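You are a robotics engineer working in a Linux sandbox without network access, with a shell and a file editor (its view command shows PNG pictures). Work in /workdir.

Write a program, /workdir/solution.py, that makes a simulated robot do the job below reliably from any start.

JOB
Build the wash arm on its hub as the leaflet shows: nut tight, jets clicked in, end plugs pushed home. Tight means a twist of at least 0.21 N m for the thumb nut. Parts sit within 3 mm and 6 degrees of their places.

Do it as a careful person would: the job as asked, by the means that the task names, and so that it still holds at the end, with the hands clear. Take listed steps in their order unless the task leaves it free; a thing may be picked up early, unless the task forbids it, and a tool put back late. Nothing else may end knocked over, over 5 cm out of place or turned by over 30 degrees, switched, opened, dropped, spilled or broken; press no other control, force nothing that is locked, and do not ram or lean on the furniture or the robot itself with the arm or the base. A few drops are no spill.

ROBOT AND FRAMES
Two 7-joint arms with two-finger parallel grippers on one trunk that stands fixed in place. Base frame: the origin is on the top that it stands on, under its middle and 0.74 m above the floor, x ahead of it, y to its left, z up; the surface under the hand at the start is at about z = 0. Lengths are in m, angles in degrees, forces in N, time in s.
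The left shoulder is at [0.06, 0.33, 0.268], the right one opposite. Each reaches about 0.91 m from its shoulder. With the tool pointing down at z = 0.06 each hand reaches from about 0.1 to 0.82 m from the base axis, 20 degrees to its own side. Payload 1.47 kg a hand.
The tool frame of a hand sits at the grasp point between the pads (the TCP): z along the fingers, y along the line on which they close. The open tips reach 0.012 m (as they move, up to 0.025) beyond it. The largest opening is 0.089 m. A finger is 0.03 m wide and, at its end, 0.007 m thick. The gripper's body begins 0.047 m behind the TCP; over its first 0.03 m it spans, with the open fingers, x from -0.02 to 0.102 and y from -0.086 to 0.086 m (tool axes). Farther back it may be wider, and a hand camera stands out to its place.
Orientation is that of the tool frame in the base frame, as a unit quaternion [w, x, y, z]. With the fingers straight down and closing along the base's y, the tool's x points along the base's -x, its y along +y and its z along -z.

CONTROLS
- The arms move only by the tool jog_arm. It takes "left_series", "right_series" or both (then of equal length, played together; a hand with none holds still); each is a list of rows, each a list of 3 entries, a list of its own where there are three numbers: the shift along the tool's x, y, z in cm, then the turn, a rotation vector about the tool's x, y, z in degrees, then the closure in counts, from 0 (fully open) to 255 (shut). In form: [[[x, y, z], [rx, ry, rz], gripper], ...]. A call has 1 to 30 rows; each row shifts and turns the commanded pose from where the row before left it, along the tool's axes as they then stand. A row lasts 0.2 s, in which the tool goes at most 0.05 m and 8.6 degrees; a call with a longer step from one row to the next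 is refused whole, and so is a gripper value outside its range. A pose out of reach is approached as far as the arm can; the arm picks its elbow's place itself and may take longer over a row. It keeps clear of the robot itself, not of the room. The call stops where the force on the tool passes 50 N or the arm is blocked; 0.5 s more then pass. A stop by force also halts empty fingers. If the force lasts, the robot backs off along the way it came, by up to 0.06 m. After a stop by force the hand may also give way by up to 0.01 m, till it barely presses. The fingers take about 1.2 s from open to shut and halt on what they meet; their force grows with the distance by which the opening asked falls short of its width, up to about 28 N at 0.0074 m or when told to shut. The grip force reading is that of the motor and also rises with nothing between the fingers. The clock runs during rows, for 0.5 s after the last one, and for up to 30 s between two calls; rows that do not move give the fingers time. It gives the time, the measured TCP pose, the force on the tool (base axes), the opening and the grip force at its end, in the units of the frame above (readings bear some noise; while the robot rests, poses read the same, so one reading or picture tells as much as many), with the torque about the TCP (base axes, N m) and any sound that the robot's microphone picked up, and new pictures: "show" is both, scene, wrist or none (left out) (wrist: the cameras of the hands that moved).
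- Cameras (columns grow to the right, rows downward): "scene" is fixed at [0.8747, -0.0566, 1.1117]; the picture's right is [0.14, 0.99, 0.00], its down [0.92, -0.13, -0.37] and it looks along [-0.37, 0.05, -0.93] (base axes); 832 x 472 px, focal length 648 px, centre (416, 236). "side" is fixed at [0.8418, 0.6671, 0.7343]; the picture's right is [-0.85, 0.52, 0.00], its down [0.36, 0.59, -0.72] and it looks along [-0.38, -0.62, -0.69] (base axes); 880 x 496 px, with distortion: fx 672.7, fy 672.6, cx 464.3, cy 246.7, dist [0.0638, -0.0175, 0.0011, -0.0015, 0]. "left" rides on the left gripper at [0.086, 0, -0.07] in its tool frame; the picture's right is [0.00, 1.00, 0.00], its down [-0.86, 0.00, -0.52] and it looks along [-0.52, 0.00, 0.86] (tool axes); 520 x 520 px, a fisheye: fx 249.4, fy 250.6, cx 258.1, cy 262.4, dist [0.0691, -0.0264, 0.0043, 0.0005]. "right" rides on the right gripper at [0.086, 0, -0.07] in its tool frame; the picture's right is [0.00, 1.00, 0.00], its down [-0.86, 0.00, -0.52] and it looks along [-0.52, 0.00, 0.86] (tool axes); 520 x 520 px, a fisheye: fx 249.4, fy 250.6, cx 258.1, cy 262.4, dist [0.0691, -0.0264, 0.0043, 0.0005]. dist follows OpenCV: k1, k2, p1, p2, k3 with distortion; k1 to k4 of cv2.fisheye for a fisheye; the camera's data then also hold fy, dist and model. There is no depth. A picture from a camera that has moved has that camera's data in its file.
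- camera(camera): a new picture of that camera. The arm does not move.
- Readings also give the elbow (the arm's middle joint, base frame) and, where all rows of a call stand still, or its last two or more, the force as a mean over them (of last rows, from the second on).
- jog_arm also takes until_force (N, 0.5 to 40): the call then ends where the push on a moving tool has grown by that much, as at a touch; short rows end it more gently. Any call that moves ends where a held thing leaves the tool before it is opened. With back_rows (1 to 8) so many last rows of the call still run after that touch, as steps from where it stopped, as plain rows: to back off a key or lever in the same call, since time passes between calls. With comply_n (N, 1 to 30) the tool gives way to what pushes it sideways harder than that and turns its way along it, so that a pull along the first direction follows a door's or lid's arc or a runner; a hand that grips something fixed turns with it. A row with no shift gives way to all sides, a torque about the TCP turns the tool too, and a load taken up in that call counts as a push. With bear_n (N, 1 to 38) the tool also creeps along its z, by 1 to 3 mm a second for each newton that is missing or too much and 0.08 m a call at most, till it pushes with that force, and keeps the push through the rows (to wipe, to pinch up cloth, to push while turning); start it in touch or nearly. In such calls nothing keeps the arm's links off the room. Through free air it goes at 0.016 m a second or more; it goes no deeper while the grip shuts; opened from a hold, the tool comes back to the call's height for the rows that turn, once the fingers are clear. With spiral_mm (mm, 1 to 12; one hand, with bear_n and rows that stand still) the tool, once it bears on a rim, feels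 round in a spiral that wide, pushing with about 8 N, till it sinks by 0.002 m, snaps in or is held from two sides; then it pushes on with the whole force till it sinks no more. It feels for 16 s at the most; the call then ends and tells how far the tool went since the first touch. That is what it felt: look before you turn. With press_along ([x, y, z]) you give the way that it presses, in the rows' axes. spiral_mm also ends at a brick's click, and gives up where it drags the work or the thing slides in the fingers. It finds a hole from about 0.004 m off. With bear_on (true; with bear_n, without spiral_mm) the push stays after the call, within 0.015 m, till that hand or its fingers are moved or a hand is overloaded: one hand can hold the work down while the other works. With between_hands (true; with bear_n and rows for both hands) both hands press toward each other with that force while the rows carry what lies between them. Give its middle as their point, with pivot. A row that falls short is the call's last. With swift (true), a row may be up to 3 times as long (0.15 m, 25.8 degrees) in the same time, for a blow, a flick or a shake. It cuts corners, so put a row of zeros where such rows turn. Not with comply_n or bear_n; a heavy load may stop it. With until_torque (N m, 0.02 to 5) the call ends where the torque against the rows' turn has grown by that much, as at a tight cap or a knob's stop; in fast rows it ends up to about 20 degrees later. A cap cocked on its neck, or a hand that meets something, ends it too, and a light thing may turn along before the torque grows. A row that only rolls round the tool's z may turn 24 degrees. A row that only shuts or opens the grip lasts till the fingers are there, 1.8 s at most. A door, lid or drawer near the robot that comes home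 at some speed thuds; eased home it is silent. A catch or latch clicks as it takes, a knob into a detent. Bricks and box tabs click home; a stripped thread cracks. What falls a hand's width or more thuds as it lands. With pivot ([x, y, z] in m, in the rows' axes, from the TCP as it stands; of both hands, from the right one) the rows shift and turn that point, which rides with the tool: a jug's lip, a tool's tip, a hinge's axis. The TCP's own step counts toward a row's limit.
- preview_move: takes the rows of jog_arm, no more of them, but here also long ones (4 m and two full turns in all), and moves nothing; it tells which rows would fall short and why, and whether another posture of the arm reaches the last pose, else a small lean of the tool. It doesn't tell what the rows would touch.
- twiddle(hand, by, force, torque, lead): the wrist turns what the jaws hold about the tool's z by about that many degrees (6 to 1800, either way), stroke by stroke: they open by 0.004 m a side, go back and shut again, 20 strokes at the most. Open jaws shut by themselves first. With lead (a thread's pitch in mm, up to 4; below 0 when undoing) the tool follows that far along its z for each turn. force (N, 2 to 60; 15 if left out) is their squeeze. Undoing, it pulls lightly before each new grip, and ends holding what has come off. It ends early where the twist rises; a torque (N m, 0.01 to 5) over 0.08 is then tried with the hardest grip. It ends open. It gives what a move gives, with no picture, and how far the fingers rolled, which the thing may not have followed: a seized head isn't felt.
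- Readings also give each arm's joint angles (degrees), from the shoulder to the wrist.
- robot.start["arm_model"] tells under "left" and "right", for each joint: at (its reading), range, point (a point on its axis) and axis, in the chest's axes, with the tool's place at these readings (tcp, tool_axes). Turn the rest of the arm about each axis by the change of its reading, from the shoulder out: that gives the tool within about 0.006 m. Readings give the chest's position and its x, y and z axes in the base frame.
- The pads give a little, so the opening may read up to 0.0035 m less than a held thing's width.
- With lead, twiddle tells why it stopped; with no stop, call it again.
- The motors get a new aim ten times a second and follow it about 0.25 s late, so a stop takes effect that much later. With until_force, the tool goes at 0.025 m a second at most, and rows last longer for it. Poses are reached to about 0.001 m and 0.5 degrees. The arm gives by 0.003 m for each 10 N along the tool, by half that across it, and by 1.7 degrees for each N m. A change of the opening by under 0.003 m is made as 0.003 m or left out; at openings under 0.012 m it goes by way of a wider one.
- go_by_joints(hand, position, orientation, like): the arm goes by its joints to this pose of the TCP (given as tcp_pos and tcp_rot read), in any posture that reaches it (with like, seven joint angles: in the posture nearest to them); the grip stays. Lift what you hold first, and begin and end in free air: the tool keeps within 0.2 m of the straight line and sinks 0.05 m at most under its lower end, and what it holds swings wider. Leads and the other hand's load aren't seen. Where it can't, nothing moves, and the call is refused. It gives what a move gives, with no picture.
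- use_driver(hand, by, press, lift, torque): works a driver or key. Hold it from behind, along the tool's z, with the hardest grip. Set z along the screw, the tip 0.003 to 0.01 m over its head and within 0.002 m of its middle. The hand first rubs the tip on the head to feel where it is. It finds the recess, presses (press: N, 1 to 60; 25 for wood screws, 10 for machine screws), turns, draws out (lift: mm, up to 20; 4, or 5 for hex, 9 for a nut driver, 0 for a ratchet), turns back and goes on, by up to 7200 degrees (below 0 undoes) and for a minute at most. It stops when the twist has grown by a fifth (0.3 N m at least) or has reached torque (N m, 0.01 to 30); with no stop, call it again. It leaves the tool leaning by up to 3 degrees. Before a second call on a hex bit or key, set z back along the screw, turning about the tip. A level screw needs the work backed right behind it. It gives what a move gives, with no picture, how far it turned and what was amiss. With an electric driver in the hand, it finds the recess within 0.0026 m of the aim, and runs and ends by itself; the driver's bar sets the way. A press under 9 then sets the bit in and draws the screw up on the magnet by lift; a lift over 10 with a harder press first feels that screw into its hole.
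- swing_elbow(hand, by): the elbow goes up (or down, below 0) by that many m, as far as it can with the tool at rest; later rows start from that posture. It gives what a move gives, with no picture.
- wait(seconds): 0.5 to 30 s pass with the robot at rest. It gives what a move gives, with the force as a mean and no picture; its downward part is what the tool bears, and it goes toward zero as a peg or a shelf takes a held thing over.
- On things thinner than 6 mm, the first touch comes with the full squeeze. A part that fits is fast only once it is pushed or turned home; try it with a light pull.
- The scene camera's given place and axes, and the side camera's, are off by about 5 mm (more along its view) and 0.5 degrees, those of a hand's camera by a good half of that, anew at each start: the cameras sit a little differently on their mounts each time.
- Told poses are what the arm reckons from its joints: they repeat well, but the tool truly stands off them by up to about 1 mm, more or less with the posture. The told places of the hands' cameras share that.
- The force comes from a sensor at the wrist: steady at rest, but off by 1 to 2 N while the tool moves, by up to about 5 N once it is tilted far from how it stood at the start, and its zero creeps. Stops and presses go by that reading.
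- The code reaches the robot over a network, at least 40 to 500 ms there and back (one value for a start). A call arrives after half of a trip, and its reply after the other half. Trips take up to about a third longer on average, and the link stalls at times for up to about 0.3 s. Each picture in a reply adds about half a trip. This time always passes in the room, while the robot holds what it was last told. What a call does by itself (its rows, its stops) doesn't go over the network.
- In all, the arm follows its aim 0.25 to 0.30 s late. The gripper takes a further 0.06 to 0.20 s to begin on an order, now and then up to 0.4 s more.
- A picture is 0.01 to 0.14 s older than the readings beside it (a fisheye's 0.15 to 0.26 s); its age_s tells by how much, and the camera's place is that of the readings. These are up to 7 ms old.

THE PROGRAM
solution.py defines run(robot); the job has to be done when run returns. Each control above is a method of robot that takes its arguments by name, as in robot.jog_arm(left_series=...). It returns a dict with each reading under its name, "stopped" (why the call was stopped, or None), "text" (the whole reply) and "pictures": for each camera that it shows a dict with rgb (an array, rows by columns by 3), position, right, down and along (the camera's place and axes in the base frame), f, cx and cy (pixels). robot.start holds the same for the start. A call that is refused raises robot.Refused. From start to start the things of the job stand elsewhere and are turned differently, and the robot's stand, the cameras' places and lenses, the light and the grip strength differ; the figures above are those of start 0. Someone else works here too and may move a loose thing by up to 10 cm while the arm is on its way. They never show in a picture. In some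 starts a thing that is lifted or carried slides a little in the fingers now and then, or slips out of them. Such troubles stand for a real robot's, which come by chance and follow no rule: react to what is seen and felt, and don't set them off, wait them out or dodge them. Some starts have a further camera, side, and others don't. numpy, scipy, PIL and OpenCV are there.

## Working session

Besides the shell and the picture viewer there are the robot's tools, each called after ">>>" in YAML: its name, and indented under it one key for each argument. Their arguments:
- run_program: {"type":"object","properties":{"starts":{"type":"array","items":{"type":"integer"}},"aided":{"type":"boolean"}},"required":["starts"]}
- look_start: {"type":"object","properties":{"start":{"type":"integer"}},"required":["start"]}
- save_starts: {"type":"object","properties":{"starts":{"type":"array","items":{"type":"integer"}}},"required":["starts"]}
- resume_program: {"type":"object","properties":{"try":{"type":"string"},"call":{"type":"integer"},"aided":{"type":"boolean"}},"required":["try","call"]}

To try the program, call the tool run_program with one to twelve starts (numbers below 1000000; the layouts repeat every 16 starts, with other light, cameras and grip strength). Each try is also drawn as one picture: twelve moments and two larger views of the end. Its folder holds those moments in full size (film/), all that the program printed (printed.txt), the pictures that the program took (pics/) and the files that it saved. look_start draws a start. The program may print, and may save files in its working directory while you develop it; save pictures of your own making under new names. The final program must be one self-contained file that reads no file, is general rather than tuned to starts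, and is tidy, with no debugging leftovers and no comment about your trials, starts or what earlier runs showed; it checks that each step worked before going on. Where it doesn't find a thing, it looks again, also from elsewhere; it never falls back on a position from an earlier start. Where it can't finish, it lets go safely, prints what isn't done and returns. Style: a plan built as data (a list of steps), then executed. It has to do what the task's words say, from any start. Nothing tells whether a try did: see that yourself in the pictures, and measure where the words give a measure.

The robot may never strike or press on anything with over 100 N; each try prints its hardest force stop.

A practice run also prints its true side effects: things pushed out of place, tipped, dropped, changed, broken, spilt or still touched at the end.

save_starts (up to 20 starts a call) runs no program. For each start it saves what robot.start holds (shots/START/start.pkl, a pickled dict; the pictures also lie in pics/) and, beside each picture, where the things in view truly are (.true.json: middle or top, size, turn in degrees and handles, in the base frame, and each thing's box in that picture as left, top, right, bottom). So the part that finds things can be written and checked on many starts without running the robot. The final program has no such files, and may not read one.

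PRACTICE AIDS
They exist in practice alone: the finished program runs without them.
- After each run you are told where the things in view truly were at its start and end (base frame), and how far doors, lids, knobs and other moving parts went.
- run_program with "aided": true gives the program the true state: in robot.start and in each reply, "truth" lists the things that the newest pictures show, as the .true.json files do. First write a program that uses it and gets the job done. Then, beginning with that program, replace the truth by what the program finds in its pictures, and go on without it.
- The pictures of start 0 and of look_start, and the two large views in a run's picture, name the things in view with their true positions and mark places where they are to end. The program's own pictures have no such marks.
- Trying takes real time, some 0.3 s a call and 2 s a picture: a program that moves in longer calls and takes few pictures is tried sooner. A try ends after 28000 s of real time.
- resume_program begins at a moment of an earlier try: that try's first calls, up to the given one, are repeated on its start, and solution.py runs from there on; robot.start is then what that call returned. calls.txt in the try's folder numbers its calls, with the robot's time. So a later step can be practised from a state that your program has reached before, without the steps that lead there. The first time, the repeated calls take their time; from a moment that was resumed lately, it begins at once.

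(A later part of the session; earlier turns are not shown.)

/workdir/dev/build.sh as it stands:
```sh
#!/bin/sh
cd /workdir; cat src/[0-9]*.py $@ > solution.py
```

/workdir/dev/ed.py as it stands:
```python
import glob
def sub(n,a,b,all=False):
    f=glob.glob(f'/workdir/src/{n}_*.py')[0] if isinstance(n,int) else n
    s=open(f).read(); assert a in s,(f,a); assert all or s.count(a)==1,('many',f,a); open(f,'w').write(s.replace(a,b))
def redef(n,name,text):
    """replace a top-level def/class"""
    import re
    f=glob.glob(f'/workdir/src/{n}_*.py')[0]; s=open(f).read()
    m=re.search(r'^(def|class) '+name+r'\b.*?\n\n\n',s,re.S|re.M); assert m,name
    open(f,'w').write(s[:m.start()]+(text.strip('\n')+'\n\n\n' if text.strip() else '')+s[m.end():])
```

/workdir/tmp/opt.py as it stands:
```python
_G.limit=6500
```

```bash
cd /workdir && cat src/75_planning.py
```

```text
# ---------------------------------------------------------------- planning grips and ways

LEAST_GAP = 0.8 * MM
BODY_GAP = 8 * MM
CARRY_HEIGHT = 0.115
LONGEST_DROP = 0.012
NUT_WIDTH, TUBE_WIDTH, BOSS_WIDTH = 0.032, 0.030, 0.042

# The band along a part's axis that the pads may take and half its thickness across (mm), and the
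# angles between the fingers and that axis with which the part can be seated.
GRIPS = {
    "ring": (-4.5, 4.5, 11, (0,)),
    "spacer": (-4, 4, 11, (0,)),
    "nut": (-2.5, 8.5, 11, (0, 30, 60, 90)),
    "arm": (-8, 16, 11, (0,)),
    "plug": (7, 21, 10.5, (-90, 90, -60, 60)),
    **dict.fromkeys(JETS, (-3, 6, 8, (0, 90, 84))),
}
ANY_LEAN = (0, 90, -90, 30, -30, 60, -60, 120, -120, 150, -150, 180)


@dataclass(eq=False)
class Route:
    """How a hand gets to a tool pose: by its joints to a lookout, then to a hover pose, then straight in."""
    tool: np.ndarray
    back: np.ndarray
    width: float
    opening: float
    load: Thing
    room: float
    cost: float
    hand: Hand = None
    lookout: np.ndarray = None
    posture: np.ndarray = None
    end_posture: np.ndarray = None

    @property
    def hover(self):
        return moved(self.tool, self.back)

    def resembles(self, other):
        return other is not None and self.hand is other.hand and all(apart(self.hover, other.hover) < (0.025, 17))


def cheapest(routes):
    return min(filter(None, routes), key=lambda route: route.cost, default=None)


def rise_needed(tool, opening, load):
    """How far a hand must rise to travel over the things on the table."""
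    return CARRY_HEIGHT - min(thing.points()[:, 2].min() for thing in gripper(tool, opening) + carried(tool, load))


def free_way(obstacles, tool, back, width, load=None):
    """The straight way in to a tool pose, with the fingers as wide as there is room for; else None."""
    def gap(share, opening):
        return clearance(gripper(moved(tool, share * back), opening)[:1], obstacles, 4 * MM)

    if tool[2, 2] > 0.05 or gap(0, width) < LEAST_GAP or clearance(gripper(tool, width)[1:], obstacles, 0.01) < BODY_GAP:
        return None
    ways = []
    for play in (7 * MM, 4 * MM, 2 * MM) if width else (0,):
        opening = width + 2 * play
        room = min(gap(share, opening) for share in (0.1, 0.4, 1)) if gap(0, opening) > LEAST_GAP else 0
        if room > LEAST_GAP:
            least = min(room, play or room)
            ways.append(Route(tool, back, width, opening, load, least, 0.4 * (4 - least / MM)))
        if room > 3 * MM:
            break
    return cheapest(ways)


def link_gap(balls, obstacles):
    return np.min([obstacle.distance(balls).min(-1) for obstacle in obstacles], axis=0) - LINK_RADIUS


def follow(bench, way, obstacles, roll):
    """The way with the best lookout and postures for its hand, which also has to roll at its end; else None."""
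    hand, linkage = way.hand, way.hand.linkage

    def trails_along(trails, start, end, jump=0.5):
        for pose in between(start, end, 0.05, 25):
            if len(trails):
                postures, reached = linkage.solve(pose, trails[:, -1])
                reached &= np.abs(postures - trails[:, -1])[:, :6].max(1) < jump
                trails = np.concatenate([trails, postures[:, None]], 1)[reached]
        return trails

    rolled = way.tool @ turn(Z, roll)
    trails = linkage.postures(rolled)[:, None]
    trails = trails_along(trails_along(trails, rolled, way.tool, 0.2), way.tool, way.hover)
    rise = max(0.05, rise_needed(way.hover, way.opening, way.load))
    routes = []
    for side, back in ((1, 1), (-1, 1), (0, 0.4)):
        lookout = moved(way.hover, level(way.tool[:3, :3] @ (-0.05 * back, 0.05 * side, -rise * back)) + rise * Z)
        whole = trails_along(trails, way.hover, lookout)
        if not len(whole) or clearance(gripper(lookout, way.opening) + carried(lookout, way.load), obstacles) < 0.015:
            continue
        postures = whole.reshape(-1, 7)
        gaps = link_gap(linkage.balls(postures), obstacles)
        beside, over = (link_gap(balls, [TABLE] + bench.known("leaflet")) for balls in np.split(linkage.shoulder_balls(postures), [1], 1))
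        costs = linkage.strain(postures) + ramp(gaps, 0.03, 0) + 8 * ramp(beside, 0.012, -0.05) + 5 * ramp(over, 0.025, 0)
        costs[(gaps < 0.005) | (over < 0)] = np.inf
        costs = costs.reshape(len(whole), -1).max(1) + 0.25 * np.abs(whole[:, -1] - hand.posture).max(1) + (side == 0)
        if costs.min() < np.inf:
            trail = whole[costs.argmin()]
            routes.append(replace(way, cost=way.cost + costs.min(), lookout=lookout, posture=trail[-1], end_posture=trail[0]))
    return cheapest(routes)


def reach(bench, hand, ways, beside=None, roll=0.0):
    """The best route for a hand along one of the ways; it keeps to the route that it is on, if it can."""
    other = bench.other(hand)
    posture = beside.end_posture if beside else other.posture if other.route else PARKED
    robot_parts = bench.robot_parts(other, posture, "link with berth")
    obstacles = bench.obstacles() + robot_parts
    ways = [replace(way, hand=hand) for way in ways if way and clearance(gripper(way.tool, way.opening), robot_parts) > 0.02]
    for way in ways:
        way.cost += sum(way.resembles(failed) for failed in bench.failed_routes) - 2 * way.resembles(hand.route)
    route = None
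    for way in sorted(ways, key=lambda way: way.cost):
        if not route or way.cost + 0.4 < route.cost:
            route = cheapest([route, follow(bench, way, obstacles, roll)])
    return route


def alike(kind, pose, step=20):
    """The poses in which a part of this kind looks the same."""
    return [pose @ turn(Z, spin) for spin in range(0, 360, 180 if kind in ("plug", "arm") else step)]


def tidied(part):
    """The part's pose without the small errors of a fit; for a round part with its y axis level."""
    pose = part.pose @ turn(X, 180) if part.kind in ("ring", "spacer") and tilt(part.pose) > 90 else part.pose
    if part.kind == "arm":
        return pose
    lean = wrap(tilt(pose), 90)
    square = flat(part.place, heading(pose[:3, 2]) * (6 < tilt(pose) < 174)) @ turn(Y, tilt(pose) - lean * (abs(lean) <= 6))
    spin = heading((inverse(square) @ pose)[:3, 0]) * (part.kind == "plug")
    return square @ turn(Z, spin - wrap(spin, 90) * (abs(wrap(spin, 90)) < 6))


def holds(kind, leans):
    """Poses of the finger tips in a part's own frame, the surest grips first."""
    low, high, thickness, _ = GRIPS[kind]
    band = np.linspace(low - high, high - low, 9) / 2
    for lean in leans:
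        sine, cosine = np.sin(np.radians(lean)), np.cos(np.radians(lean))
        deepest = (band[-1] - 1.4) * abs(cosine) + (thickness - 1.4) * abs(sine)
        options = []
        for aside, bite in product((0, -5, 5, -9, 9, -11.3), deepest * np.array((1, 0.6, 0.3) if lean else (1,))):
            cover = ramp(np.minimum(15 - np.abs(aside + band * sine), bite + band * cosine), -1, 3).mean()
            tips = downward((low + high) / 2 * MM * Z, 0, lean) @ shift(-aside * MM, 0, bite * MM)
            options += [(cover + 0.01 * (bite - abs(aside)), tips)] * int(cover > 0.6)
        yield from (tips for _, tips in sorted(options, key=lambda option: -option[0]))


def grip_way(obstacles, part, tips):
    """The way to take a part between the fingers, with their tips at the given pose."""
    across = apply(inverse(tips), part.points())[:, 1]
    width = np.ptp(across)
    tool = tips @ shift(0, across.min() + width / 2, -tip_reach(width))
    return free_way(obstacles, tool, -0.035 * tool[:3, 2], width)


def square_grips(bench, part, tip_poses, quarter=0):
    """For each way of holding the part squarely, the free ways to take it so."""
    obstacles, part = bench.obstacles(part), part.at(tidied(part))
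    for tips in tip_poses:
        poses = [pose for pose in alike(part.kind, part.pose @ turn(Z, quarter)) if abs(pose[2, 1]) < 0.6]
        ways = filter(None, (grip_way(obstacles, part, pose @ tips) for pose in poses))
        yield [replace(way, cost=way.cost + 4 * abs(way.tool[2, 1])) for way in ways]


def rough_grips(bench, part):
    """The free ways to pinch a part from above, however it lies: good enough to move it clear."""
    obstacles, part = bench.obstacles(part), part.at(tidied(part))
    depth = max(part.place[2] - 6 * MM, ground(part.place, bench.supports()) + 1.5 * MM)
    for aside in (0, 6, -6, 10, -10, 13, -13):
        tips = [downward(level(part.place) + depth * Z, yaw) @ shift(aside * MM) for yaw in range(0, 360, 15)]
        ways = filter(None, (grip_way(obstacles, part, pose) for pose in tips))
        yield [replace(way, cost=way.cost + way.width / 0.01) for way in ways]


def plan_transfer(bench, part, grips, onward):
    """The route to take a part in the first roomy grip for which onward(hand, load) finds a route too."""
    routes = []
    for ways in filter(None, grips):
        for hand in sorted(bench.hands, key=lambda hand: not hand.route):
            further = onward(hand, part.at(inverse(ways[0].tool) @ tidied(part)))
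            route = further and reach(bench, hand, ways)
            if route and route.resembles(hand.route):
                return route
            if route:
                routes.append(replace(route, cost=route.cost + further.cost + 0.1 * len(routes)))
        if len(routes) > 4 or routes and cheapest(routes).room > 3 * MM:
            break
    return cheapest(routes)


def overhang(arm, parts):
    """How far the wash arm hangs over the room that a hand needs at any of the parts, from 0 to 1."""
    return max((ramp(arm.distance(level(part.place) + arm.place * Z), 0.1, 0.02) for part in parts), default=0.0)


def seat_poses(bench, seat):
    """The poses in which a part may rest in its seat; the wash arm may point anywhere."""
    return alike("hub" if seat is ARM else seat.kind, bench.seated(seat).pose, 15 if seat.kind in JETS else 20)


def plan_seating(bench, hand, load, seat, short=0.0):
    """The route that brings a held part to its seat, or to so far short of it."""
    obstacles, ways = bench.obstacles(), []
    for pose in seat_poses(bench, seat):
        tool = pose @ shift(z=short) @ inverse(load.pose)
        if clearance([load.at(pose)], [thing for thing in bench.surroundings() if thing.kind in KEEP_OUT]) > 5 * MM:
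            way = free_way(obstacles, tool, (seat.free - seat.loose - short + 0.012) * pose[:3, 2], load_width(load), load)
            hindrance = seat is ARM and overhang(load.at(pose), bench.known(*SMALL_PARTS))
            ways.append(way and replace(way, cost=way.cost + 2 * hindrance))
    route = reach(bench, hand, ways)
    if route and seat in PLUG_SEATS and not (bench.other(hand).route or plan_steadying(bench, seat, route)):
        return None
    return route


def load_width(load):
    return np.ptp(load.points()[:, 1])


def opposite(seat):
    return PLUG_SEATS[seat is PLUG_SEATS[0]]


def seating_holds(kind):
    """The holds that leave a part free to go into its seat."""
    low, _, _, leans = GRIPS[kind]
    corners = [FINGER_HALF_WIDTH * X, -FINGER_HALF_WIDTH * X]
    return [tips for tips in holds(kind, leans) if apply(tips, corners)[:, 2].min() > (low - 8 * (kind == "nut")) * MM]


def lies_handily(bench, part):
    """Whether a hand can well take a part in a hold that suits its seat, wherever that is."""
    if sum(length(origin(route.tool) - part.place) < 0.04 for route in bench.failed_routes) > 1 and part.kind != "arm":
        return False
    return any(reach(bench, hand, [way for way in ways if way.room > 2 * LEAST_GAP])
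               for ways in square_grips(bench, part, seating_holds(part.kind)) for hand in bench.hands)


def plan_fetch(bench, part, seat):
    """The route to take a part so that the same hand can seat it."""
    return plan_transfer(bench, part, square_grips(bench, part, seating_holds(part.kind)),
                         lambda hand, load: plan_seating(bench, hand, load, seat))


def can_fetch(bench, part, seat, margin):
    """Whether a part can be taken and seated, also with the wash arm turned by the margin either way."""
    route = plan_fetch(bench, part, seat)
    return route and all(plan_seating(bench.swung(degrees), route.hand, part.at(inverse(route.tool) @ tidied(part)), seat)
                         for degrees in (-margin, margin))


def free_spots(bench, near):
    """The roomiest places in easy reach on the table between the large things, the nearer the better."""
    outline = np.vstack([thing.points() for thing in bench.known("board", "rest", "tray") + [bench.hub]])
    hull = cv2.convexHull(outline[:, :2].astype(np.float32))
    places = np.array([place for place in level(near) + grid(0.44, 0.02) if cv2.pointPolygonTest(hull, place[:2], True) > 0.04])
    things = bench.things + bench.assembly()
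    room = np.min([thing.distance(places + height * Z) - 0.08 * (thing.kind in ("tray", "leaflet"))
                   for thing in things for height in (0.005, 0.055)], axis=0)
    stretch = np.min([length(places - level(hand.linkage.shoulder)) for hand in bench.hands], axis=0)
    merit = np.minimum(room, 0.07) - 0.1 * length(places - level(near)) - 0.5 * np.maximum(np.abs(stretch - 0.47) - 0.1, 0)
    for route in bench.failed_routes:
        merit -= 0.02 * (length(places - level(origin(route.tool))) < 0.06)
    for _ in range(3):
        spot = places[merit.argmax()]
        merit[length(places - spot) < 0.08] = -np.inf
        yield spot


def plan_laying(bench, hand, load, near):
    """The route to lay a held part on a free spot, at its handy tilt."""
    obstacles, lean, spin = bench.obstacles(), handy_tilt(load), heading(load.pose[1, :3]) - 90
    for spot in free_spots(bench, near):
        ways = []
        for yaw, half in product(range(0, 360, 30), (0, 180) if lean % 180 else (0,)):
            part = load.at(flat(spot, yaw) @ turn(Y, lean) @ turn(Z, half - spin))
            part = part.at(moved(part.pose, -part.points()[:, 2].min() * Z))
            tool = part.pose @ inverse(load.pose)
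            drop = max(MM, 2 * MM - gripper(tool, load_width(load))[0].points()[:, 2].min())
            if drop < LONGEST_DROP and clearance([part], obstacles[1:]) > 0.01:
                ways.append(free_way(obstacles, moved(tool, drop * Z), 0.03 * Z, load_width(load), load))
        route = reach(bench, hand, ways)
        if route:
            return route
    return None


def handy_tilt(load):
    """The tilt at which to lay a held part down so that it is easier to seat."""
    if load.kind == "plug":
        return 180 if abs(load.pose[1, 0]) > 0.7 else 90
    return 90 if load.kind in JETS else 0


def plan_regrip(bench, part):
    """The route to take a part so that it can be laid down more handily."""
    quarters = (0, 90) if part.kind == "plug" else (0,)
    grips = (ways for quarter in quarters for ways in square_grips(bench, part, holds(part.kind, ANY_LEAN), quarter))
    return plan_transfer(bench, part, grips, lambda hand, load: plan_laying(bench, hand, load, part.place))


def plan_meeting(bench, hand, load):
    """The route for a hand to point at the other one, high in front of the trunk."""
    side = np.sign(hand.linkage.shoulder[1])
    tool = downward(np.array((0.45, 0.045 * side, 0.25)), -90 * side, 90)
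    return reach(bench, hand, [free_way(bench.obstacles(), tool, -0.03 * tool[:3, 2], NUT_WIDTH, load)])


def plan_by_collar(bench, nut):
    """The route to take an upturned nut by its collar, which leaves its head free for the other hand."""
    ways = [replace(way, opening=NUT_WIDTH - 5 * MM) for way in next(square_grips(bench, nut, [shift(z=-4.2 * MM)]))]
    return plan_transfer(bench, nut, [ways], partial(plan_meeting, bench))


def plan_setting_aside(bench, hand, load, near):
    """The route to set a held part on a free spot just as it is held, with the fingers down."""
    drop = max(load.points()[:, 2].max(), tip_reach(load_width(load)) + MM) + MM
    obstacles = bench.obstacles()
    for spot in free_spots(bench, near):
        tools = [downward(spot + drop * Z, yaw) for yaw in range(0, 360, 30)]
        route = reach(bench, hand, [free_way(obstacles, tool, 0.03 * Z, load_width(load), load) for tool in tools
                                    if clearance(carried(tool, load), obstacles[1:]) > 5 * MM])
        if route:
            return route
    return None


def plan_from_above(bench, tips, width, without=None, roll=0.0):
    """The route for either hand to a place for its finger tips, with the fingers down."""
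    tools = [downward(tips + tip_reach(width) * Z, heading(bench.hub.pose[:3, 0]) + yaw) for yaw in range(0, 360, 180 if roll else 30)]
    ways = [free_way(bench.obstacles(without), tool, (0.06 if roll else 0.025) * Z, width) for tool in tools]
    return cheapest(reach(bench, hand, ways, roll=roll) for hand in bench.hands)


def swings_freely(bench, degrees):
    sweep = [bench.swung(angle).seated(seat) for angle in np.linspace(0, degrees, 24)[1:] for seat in [ARM] + PLUG_SEATS
             if seat in bench.short]
    return clearance(sweep, bench.known("leaflet") + [thing for thing in bench.surroundings() if thing.kind == "tray"]) > 5 * MM


def plan_swing(bench, degrees):
    """The route to take the wash arm by its boss and turn it."""
    return plan_from_above(bench, bench.seated(ARM).place - 6 * MM * Z, BOSS_WIDTH, ARM, -degrees)


def plan_steadying(bench, seat, beside):
    """The route to take the wash arm by its sides, beside the hand that brings a plug to this seat."""
    inward, obstacles, ways = -bench.seated(seat).pose[:3, 2], bench.obstacles(ARM), []
    for distance, yaw, lean in product((0.11, 0.06, 0.15), (0, 180), (0, 20, -20, 40, 60)):
        tips = downward(bench.seated(ARM).place + distance * inward, heading(inward) + yaw, lean) @ shift(z=9 * MM)
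        way = free_way(obstacles, tips @ shift(z=-tip_reach(TUBE_WIDTH)), 0.045 * Z, TUBE_WIDTH)
        ways.append(way and replace(way, cost=abs(lean) / 40 + 5 * abs(distance - 0.11)))
    return reach(bench, bench.other(beside.hand), ways, beside)


def plan_end_push(bench, hand, seat, beside=None):
    """The route to set the shut fingers against one end of the wash arm, or against the plug in it."""
    pose = bench.seated(seat).pose
    outward = pose[:3, 2]
    face = apply(pose, 20.5 * MM * Z) if seat in bench.short else bench.seated(ARM).place + 0.17 * outward
    obstacles, ways = bench.obstacles(), []
    for side, slant in product((1, -1), (0, 20, 35, 50, 60, 70)):
        corner = downward(face + 2 * MM * outward - 8 * MM * (slant == 0) * Z, heading(-side * outward), side * slant)
        way = free_way(obstacles, corner @ shift(-side * FINGER_HALF_WIDTH, 0, -tip_reach(0)), 0.025 * outward, 0)
        ways.append(way and replace(way, cost=slant / 40))
    return reach(bench, hand, ways, beside)


def plan_both_pushes(bench):
    """The route for one hand against the first plug, such that the other hand gets to the second."""
    routes = [plan_end_push(bench, hand, PLUG_SEATS[0]) for hand in bench.hands]
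    pairs = [(route, plan_end_push(bench, bench.other(route.hand), PLUG_SEATS[1], route)) for route in routes if route]
    return cheapest(replace(route, cost=route.cost + other.cost) for route, other in pairs if other)


def plan_joint_path(bench, hand, goal):
    """Postures that lead a hand to the goal posture clear of everything, leaning back where it has to."""
    obstacles = bench.obstacles() + bench.robot_parts(bench.other(hand), bench.other(hand).posture)

    def gap(posture):
        tool = hand.linkage.forward(posture[None])[0][0]
        return min(clearance(gripper(tool, hand.opening) + carried(tool, hand.load), obstacles, 0.015),
                   link_gap(hand.linkage.balls(posture[None]), obstacles)[0] + 0.005)

    def samples(first, last):
        return np.linspace(first, last, int(np.degrees(np.abs((last - first) * (1, 1, 1, 1, 0.6, 0.6, 0.3)).max()) / 2.5) + 2)

    def waypoints(first, last):
        """So many that the tool neither strays far from a straight line nor tips a load much between two."""
        tools = hand.linkage.forward(samples(first, last))[0]
        twists = np.array([twist_between(*pair) for pair in zip(tools, tools[1:])])
        moves = max(length(twists[:, :3]).sum() / 0.45, np.degrees(length(twists[:, 3:5]).sum()) / 50 * bool(hand.load))
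        return np.linspace(first, last, int(moves) + 2)[1:]

    start = hand.posture
    needed = min(gap(start), gap(goal)) - 4 * MM
    lifts = [np.radians(degrees) * np.array([0, -1, 0, -0.5, 0, 1.5, 0]) for degrees in (6, 12, 24)]
    detours = [[]] + [vias for lift in lifts for vias in ([(start + goal) / 2 + lift], [start + lift, goal + lift])] + [[PARKED]]
    detours += [[start + lifts[1], PARKED, goal + lifts[1]], [np.r_[goal[0], start[1:]] + lifts[1]], [np.r_[start[0], goal[1:]] + lifts[1]]]
    for vias in detours:
        corners = [start, *(np.clip(via, hand.linkage.lower, hand.linkage.upper) for via in vias), goal]
        legs = list(zip(corners, corners[1:]))
        if all(gap(posture) > needed for leg in legs for posture in samples(*leg)[1:]):
            return [posture for leg in legs for posture in waypoints(*leg)]
    raise Refusal(f"the {hand.side} hand has no free way")
```

```bash
cd /workdir && export OMP_NUM_THREADS=1 OPENBLAS_NUM_THREADS=1 && cat dev/data.py && dev/build.sh && python3 - <<'E'
import ast,builtins
src=open('/workdir/solution.py').read(); t=ast.parse(src)
g={}; exec(compile(t,'s','exec'),g)
# crude undefined-name check
import symtable
def walk(tb):
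    for s in tb.get_symbols():
        if s.is_global() and s.is_referenced() and s.get_name() not in g and not hasattr(builtins,s.get_name()): print('UNDEF',tb.get_name(),s.get_name())
    for c in tb.get_children(): walk(c)
walk(symtable.symtable(src,'s','exec'))
import re
for n in g:
    if not n.startswith('__') and len(re.findall(r'\b'+n+r'\b',src))<2: print('UNUSED',n)
E
(timeout 500 python3 dev/t_plan.py '[2,5]' > tmp/o1.txt 2>&1 &) ; timeout 500 python3 dev/t_plan.py '[6,10]' ; cat tmp/o1.txt
```

```text
import glob,os,pickle,sys,time,json
for _f in sorted(glob.glob('/workdir/src/[0-9]*.py')): exec(compile(open(_f).read(),_f,'exec'))
np.set_printoptions(precision=2,suppress=True,linewidth=170)
def rundir(s): return glob.glob(f'/workdir/runs/00[89]_start{s}')[0]
def raw(s,n): return pickle.load(open(f'{rundir(s)}/shot_{n}.pkl','rb'))
def names(s,pre): return sorted(f.split('shot_')[1][:-4] for f in glob.glob(f'{rundir(s)}/shot_{pre}*.pkl'))
def start(s): return pickle.load(open(f'/workdir/shots/{s}/start.pkl','rb'))
def toolpose(d):
    R=np.array([d['right'],d['down'],d['along']]).T@NOMINAL_MOUNT[:3,:3].T
    return frame(Rotation.from_matrix(R).as_matrix(),d['read'][d['cam']+'_tcp_pos'])
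_m={}
def mount(s,h):
    if (s,h) not in _m: _m[s,h]=calibrate_mount([raw(s,n) for n in names(s,'hub'+h[0])])[0]
    return _m[s,h]
def view(s,n):
    d=raw(s,n)
    if d['cam'] in('scene','side'): v=View(d)
    else:
        T=toolpose(d); v=View(d,T@mount(s,d['cam'])); v.mask(gripper(T,d['read'][d['cam']+'_grip_width'])[0].hulls())
    v.truth=d['truth']; v.name=n; return v
KIND={'wash arm hub':'hub','wash arm':'arm','bearing ring':'ring','brass spacer':'spacer','thumb nut':'nut','red jet':'red jet','blue jet':'blue jet','end plug':'plug','green drying board':'board','yellow drying board':'rest','white serving board':'tray','wash arm leaflet':'leaflet'}
def crop(v,things,size=240,pad=1.5,centre=None,label=''):
    t=things[0]; c=v.project(t.place if centre is None else centre); r=max(12,pad*t.shape.radius/length(t.place-v.eye)*v.focal[0]); k=size/(2*r)
    M=np.array([[k,0,size/2-k*c[0]],[0,k,size/2-k*c[1]]])
    im=np.ascontiguousarray((cv2.warpAffine(v.image*(0.6+0.4*v.usable[...,None]),M,(size,size),flags=cv2.INTER_CUBIC).clip(0,1)**0.8*255).astype(np.uint8)[...,::-1])
    for t in things:
        P,_=t.shape.edges(apply(inverse(t.pose),v.eye))
        for u in v.project(apply(t.pose,P))@M[:,:2].T+M[:,2]:
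            if 0<=u[0]<size-1 and 0<=u[1]<size-1: im[int(u[1]+.5),int(u[0]+.5)]=(255,255,0)
    cv2.putText(im,label,(2,11),0,0.38,(0,255,255),1); return im
def sheet(ims,cols,f='/workdir/tmp/a.png'):
    ims=list(ims)
    while len(ims)%cols: ims.append(np.zeros_like(ims[0]))
    cv2.imwrite(f,np.vstack([np.hstack(ims[i:i+cols]) for i in range(0,len(ims),cols)]))
def truths(v,kinds=None):
    out=[]
    for t in (v.truth if hasattr(v,'truth') else v):
        k=KIND.get(t['name'])
        if not k or (kinds and k not in kinds): continue
        c=np.array(t['centre'],float)
        if k in('hub','board','rest','tray'): c[2]=0
        th=Thing(k,flat(c,t['yaw']-(90 if k in('board','tray') else 0))); th.pose=flat(c,t['yaw']-90)@shift(.021)@turn(Y,60) if k=='leaflet' else th.pose; th.tilt=t['tilt']; th.yaw=t['yaw']; th.raw=t; out.append(th)
    return out
def alltruth(s):
    f=f'/workdir/tmp/truth{s%16}.pkl'
    if not os.path.exists(f):
        L=[]
        for p in sorted(glob.glob(f'/workdir/shots/{s%16}/pics/*.true.json'),key=lambda p:'scene' not in p):
            tr=json.load(open(p)); tr=[x for x in tr.values() if isinstance(x,list)][0]
            have={t['name'] for t in L}; L+=[t for t in tr if t['name'] not in have]
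        for n in names(s%16,''):
            have={t['name'] for t in L}; L+=[t for t in raw(s%16,n)['truth'] if t['name'] not in have]
        pickle.dump(L,open(f,'wb'))
    return pickle.load(open(f,'rb'))
_lk={}
def looks(run):
    if run not in _lk:
        d=pickle.load(open(f'/workdir/runs/{run}/looks.pkl','rb')); sums={}
        for f in glob.glob(f'/workdir/runs/{run}/pics/*.png'):
            if 'left' in f or 'right' in f: sums[int(cv2.imread(f).sum())]=f
        for l in d['looks']: l['file']=sums.get(l['sum'])
        _lk[run]={l['call']:l for l in d['looks']}
    return _lk[run]
def lpic(l): return dict(l['pic'],rgb=cv2.imread(l['file'])[...,::-1].copy())
def lview(run,call,mask=True):
    l=looks(run)[call]; v=View(lpic(l),l['pose']); v.truth=l['truth']; v.l=l; v.load=l['load'] and Thing(*l['load'])
    if mask: v.mask(h for t in gripper(l['tool'],l['opening'])[:1]+carried(l['tool'],v.load) for h in t.hulls())
    return v
class R: pass
def lbench(run,call):
    r=R(); r.start=start(int(run.split('start')[1])%16); b=Bench(r); s=looks(run)[call]['state']
    b.hub=s['hub'] and Thing(*s['hub']); b.things=[Thing(*t) for t in s['things']]; b.short={x:s['short'][x.name] for x in SEATS if x.name in s['short']}
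    for h,m in zip(b.hands,s['mounts']): h.mount=m
    return b
def bare(t):
    s=copy(t.shape); s.edges=lambda e:(np.zeros((0,3)),0); return Thing(t.kind,t.pose,shape=s)
def whole(v,things=(),label=''):
    im=np.ascontiguousarray(((v.image*(0.65+0.35*v.usable[...,None])).clip(0,1)**0.8*255).astype(np.uint8)[...,::-1])
    for t in things:
        for u in v.project(t.edges(v.eye)[0]):
            if 0<=u[0]<im.shape[1]-1 and 0<=u[1]<im.shape[0]-1: im[int(u[1]+.5),int(u[0]+.5)]=(255,255,0)
    cv2.putText(im,label,(2,11),0,0.38,(0,255,255),1); return im
UNDEF top x
UNDEF top side
UNDEF top hole
UNDEF top kind
UNDEF top radius
UNDEF top sign
UNUSED opposite
6  | rin t0 l1.0/2 l0.2/1 | arm t0 r0.9/2 r0.4/1 yaw20 | spa t0 l1.3/2 l0.2/1 | nut t39 l7.4/2 l0.4/2 | blu t0 l0.7/1 l0.4/1 | blu t0 l0.7/1 l0.3/1 | blu t0 l0.7/2 l0.3/1 | blu t0 l0.7/1 l0.3/2 | red t0 l0.6/1 l0.3/1 | red t0 l0.7/1 l0.4/1 | plu t90 l4.3/1 l3.6/3 hold r0.5 3 x23 yaw20 | plu SW-70 t90 l3.3/4 l1.2/3 hold r0.5 2 x23 yaw-50 <38s> | push r1.0 118s
10  | rin t0 r1.0/2 r0.3/1 | arm t0 r0.6/1 r0.3/1 yaw0 | spa t59 r2.0/2 r0.4/2 | nut t0 r0.7/1 r0.3/1 | blu t0 r0.4/1 r0.2/1 | blu REGRIP(t90) t90 r3.7/1 r2.1/2 | blu REGRIP(t90)rough w22 x-10 t90 r2.6/2 r1.5/2 | blu REGRIP(t90) REGRIP(t90) t90 r1.8/2 r1.7/3 | red t0 r0.7/2 r0.3/1 | red t0 r0.8/1 r0.4/1 | plu SW-60 t90 r3.1/1 r1.4/2 hold l1.6 3 x23 yaw-60 | plu SW150 t90 r2.4/2 r1.6/2 hold l2.2 3 x23 yaw90 <40s> | push l1.7 102s
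2  | rin t0 l0.9/2 l0.3/1 | arm t0 r1.1/2 r0.3/1 yaw0 | spa t49 l1.8/2 l0.5/2 | nut t0 l0.6/1 l0.3/1 | blu t90 l1.9/1 l1.8/3 | blu t0 l0.9/1 l0.3/1 | blu REGRIP(t90) t90 l2.8/1 l2.0/2 | blu REGRIP(t90)rough w22 x-6 t90 l2.1/1 l1.9/3 | red REGRIP(t90) t90 l2.3/1 l2.3/2 | red REGRIP(t90)rough w23 x-10 t90 l2.2/1 l1.8/2 | plu SW-40 t90 r3.0/3 r2.6/4 hold l0.4 3 x23 yaw-40 | plu t90 l1.2/2 l0.5/1 hold r1.3 2 x23 yaw-40 | push r2.5 79s
5  | rin t0 l0.9/2 l0.1/1 | arm t0 r0.9/2 r0.4/1 yaw-40 | spa t0 l0.9/2 l0.2/1 | nut t0 l0.6/1 l0.3/1 | blu t0 l0.6/1 l0.3/1 | blu t0 l0.5/1 l0.3/1 | blu REGRIP(t90) t90 r3.2/3 r2.4/5 | blu REGRIP(t90) t90 l3.5/3 l2.8/5 | red SW-10 t90 l4.5/1 l4.4/2 | red REGRIP(t90)rough w24 x-6 t90 l2.6/1 l2.4/3 | plu t90 r2.0/3 r0.5/1 hold l0.7 2 x23 yaw-50 | plu SW-20 t90 l1.5/2 l0.5/1 hold r0.5 2 x23 yaw-70 | push r0.6 71s
```

```bash
cd /workdir && export OMP_NUM_THREADS=1 OPENBLAS_NUM_THREADS=1 && python3 - <<'E'
exec(open('dev/ed.py').read())
redef(75,'opposite','')
E
cat > dev/chk.py <<'E'
import ast,builtins,symtable,re,glob
src=''.join(open(f).read() for f in sorted(glob.glob('/workdir/src/[0-9]*.py')))
g={}; exec(compile(src,'s','exec'),g)
def walk(tb):
    for s in tb.get_symbols():
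        if tb.get_name()!='top' and s.is_global() and s.is_referenced() and s.get_name() not in g and not hasattr(builtins,s.get_name()): print('UNDEF',tb.get_name(),s.get_name())
    for c in tb.get_children(): walk(c)
walk(symtable.symtable(src,'s','exec'))
for n in g:
    if not n.startswith('__') and len(re.findall(r'\b'+n+r'\b',src))<2: print('UNUSED',n)
print('lines',src.count('\n'),'longest',max(map(len,src.split('\n'))))
E
python3 dev/chk.py; cat dev/resume.py; python3 dev/resume.py 022_start57 'fit the first end plug' && dev/build.sh dev/log.py tmp/opt.py tmp/state.py
```

```text
lines 2228 longest 144
import sys,pickle,base64
d=pickle.load(open(f'/workdir/runs/{sys.argv[1]}/looks.pkl','rb'))['states']
c,(name,st)=[x for x in d.items() if sys.argv[2] in x[1][0]][int(sys.argv[3]) if len(sys.argv)>3 else 0]
open('/workdir/tmp/state.py','w').write(f'''
import base64 as _b
_S=_p.loads(_b.b64decode({base64.b64encode(pickle.dumps(st))!r}))
def _restore(r,b,robot):
    s=_S; b.hub=Thing(*s['hub']); b.things=[Thing(*t) for t in s['things']]; b.short={{x:s['short'][x.name] for x in SEATS if x.name in s['short']}}; b.last_seen=s['last_seen']
    for h,m,c in zip(b.hands,s['mounts'],s['closures']): h.mount=m; h.closure=c
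_wrap('__init__',after=_restore,owner=Bench)
_G.calls={c}
PLAN[:]=PLAN[[s.name for s in PLAN].index({name!r}):]
''')
print(c,name)
441 fit the first end plug
```

>>> resume_program:
  try: "022_start57"
  call: 441
  aided: true

```text
start 57: the program ran to its end; ended at 1541 s after 208 calls; force stops 0; side effects: none; picture: runs/025_start57/film.png
truly, at the start (base frame, m): wash arm hub middle [0.496, -0.073, 0.047], turned -5.0 degrees; bearing ring middle [0.46, 0.175, 0.023], turned 90.0 degrees; wash arm middle [0.438, -0.368, 0.026], turned -33.0 degrees; end plug middle [0.4, 0.195, 0.029], turned -90.0 degrees; end plug middle [0.4, 0.265, 0.029], turned 90.0 degrees; brass spacer middle [0.46, 0.23, 0.022], turned 90.0 degrees; blue jet middle [0.565, 0.23, 0.021], turned 90.0 degrees; blue jet middle [0.445, 0.328, 0.008], turned 0.0 degrees; red jet middle [0.565, 0.18, 0.021], turned 90.0 degrees; blue jet middle [0.515, 0.28, 0.021], turned 90.0 degrees; blue jet middle [0.36, 0.32, 0.008], turned 102.0 degrees; red jet middle [0.515, 0.18, 0.021], turned 90.0 degrees; thumb nut middle [0.491, 0.333, 0.015], turned -162.0 degrees; green drying board middle [0.48, 0.23, 0.013], turned 90.0 degrees; wash arm leaflet middle [0.175, -0.002, 0.133], turned 93.0 degrees; blue saucer middle [0.38, 0.5, 0.018], turned 90.0 degrees
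truly, at the end (base frame, m): wash arm hub middle [0.496, -0.074, 0.047], turned -6.0 degrees; wash arm middle [0.496, -0.074, 0.055], turned -62.0 degrees; end plug middle [0.42, 0.072, 0.055], turned 118.0 degrees; end plug middle [0.573, -0.22, 0.055], turned -62.0 degrees; brass spacer middle [0.497, -0.074, 0.076], turned 88.0 degrees; blue jet middle [0.519, -0.117, 0.069], turned -43.0 degrees; blue jet middle [0.538, -0.153, 0.069], turned 110.0 degrees; red jet middle [0.557, -0.189, 0.069], turned 11.0 degrees; blue jet middle [0.474, -0.032, 0.069], turned 25.0 degrees; blue jet middle [0.455, 0.005, 0.069], turned 22.0 degrees; red jet middle [0.436, 0.041, 0.069], turned 27.0 degrees; thumb nut middle [0.496, -0.074, 0.088], turned 4.0 degrees
Could not push both end plugs home: the push met no firm stop.
The wash arm is built.
calls 649 clock 1541 cpu 65 real 706
```

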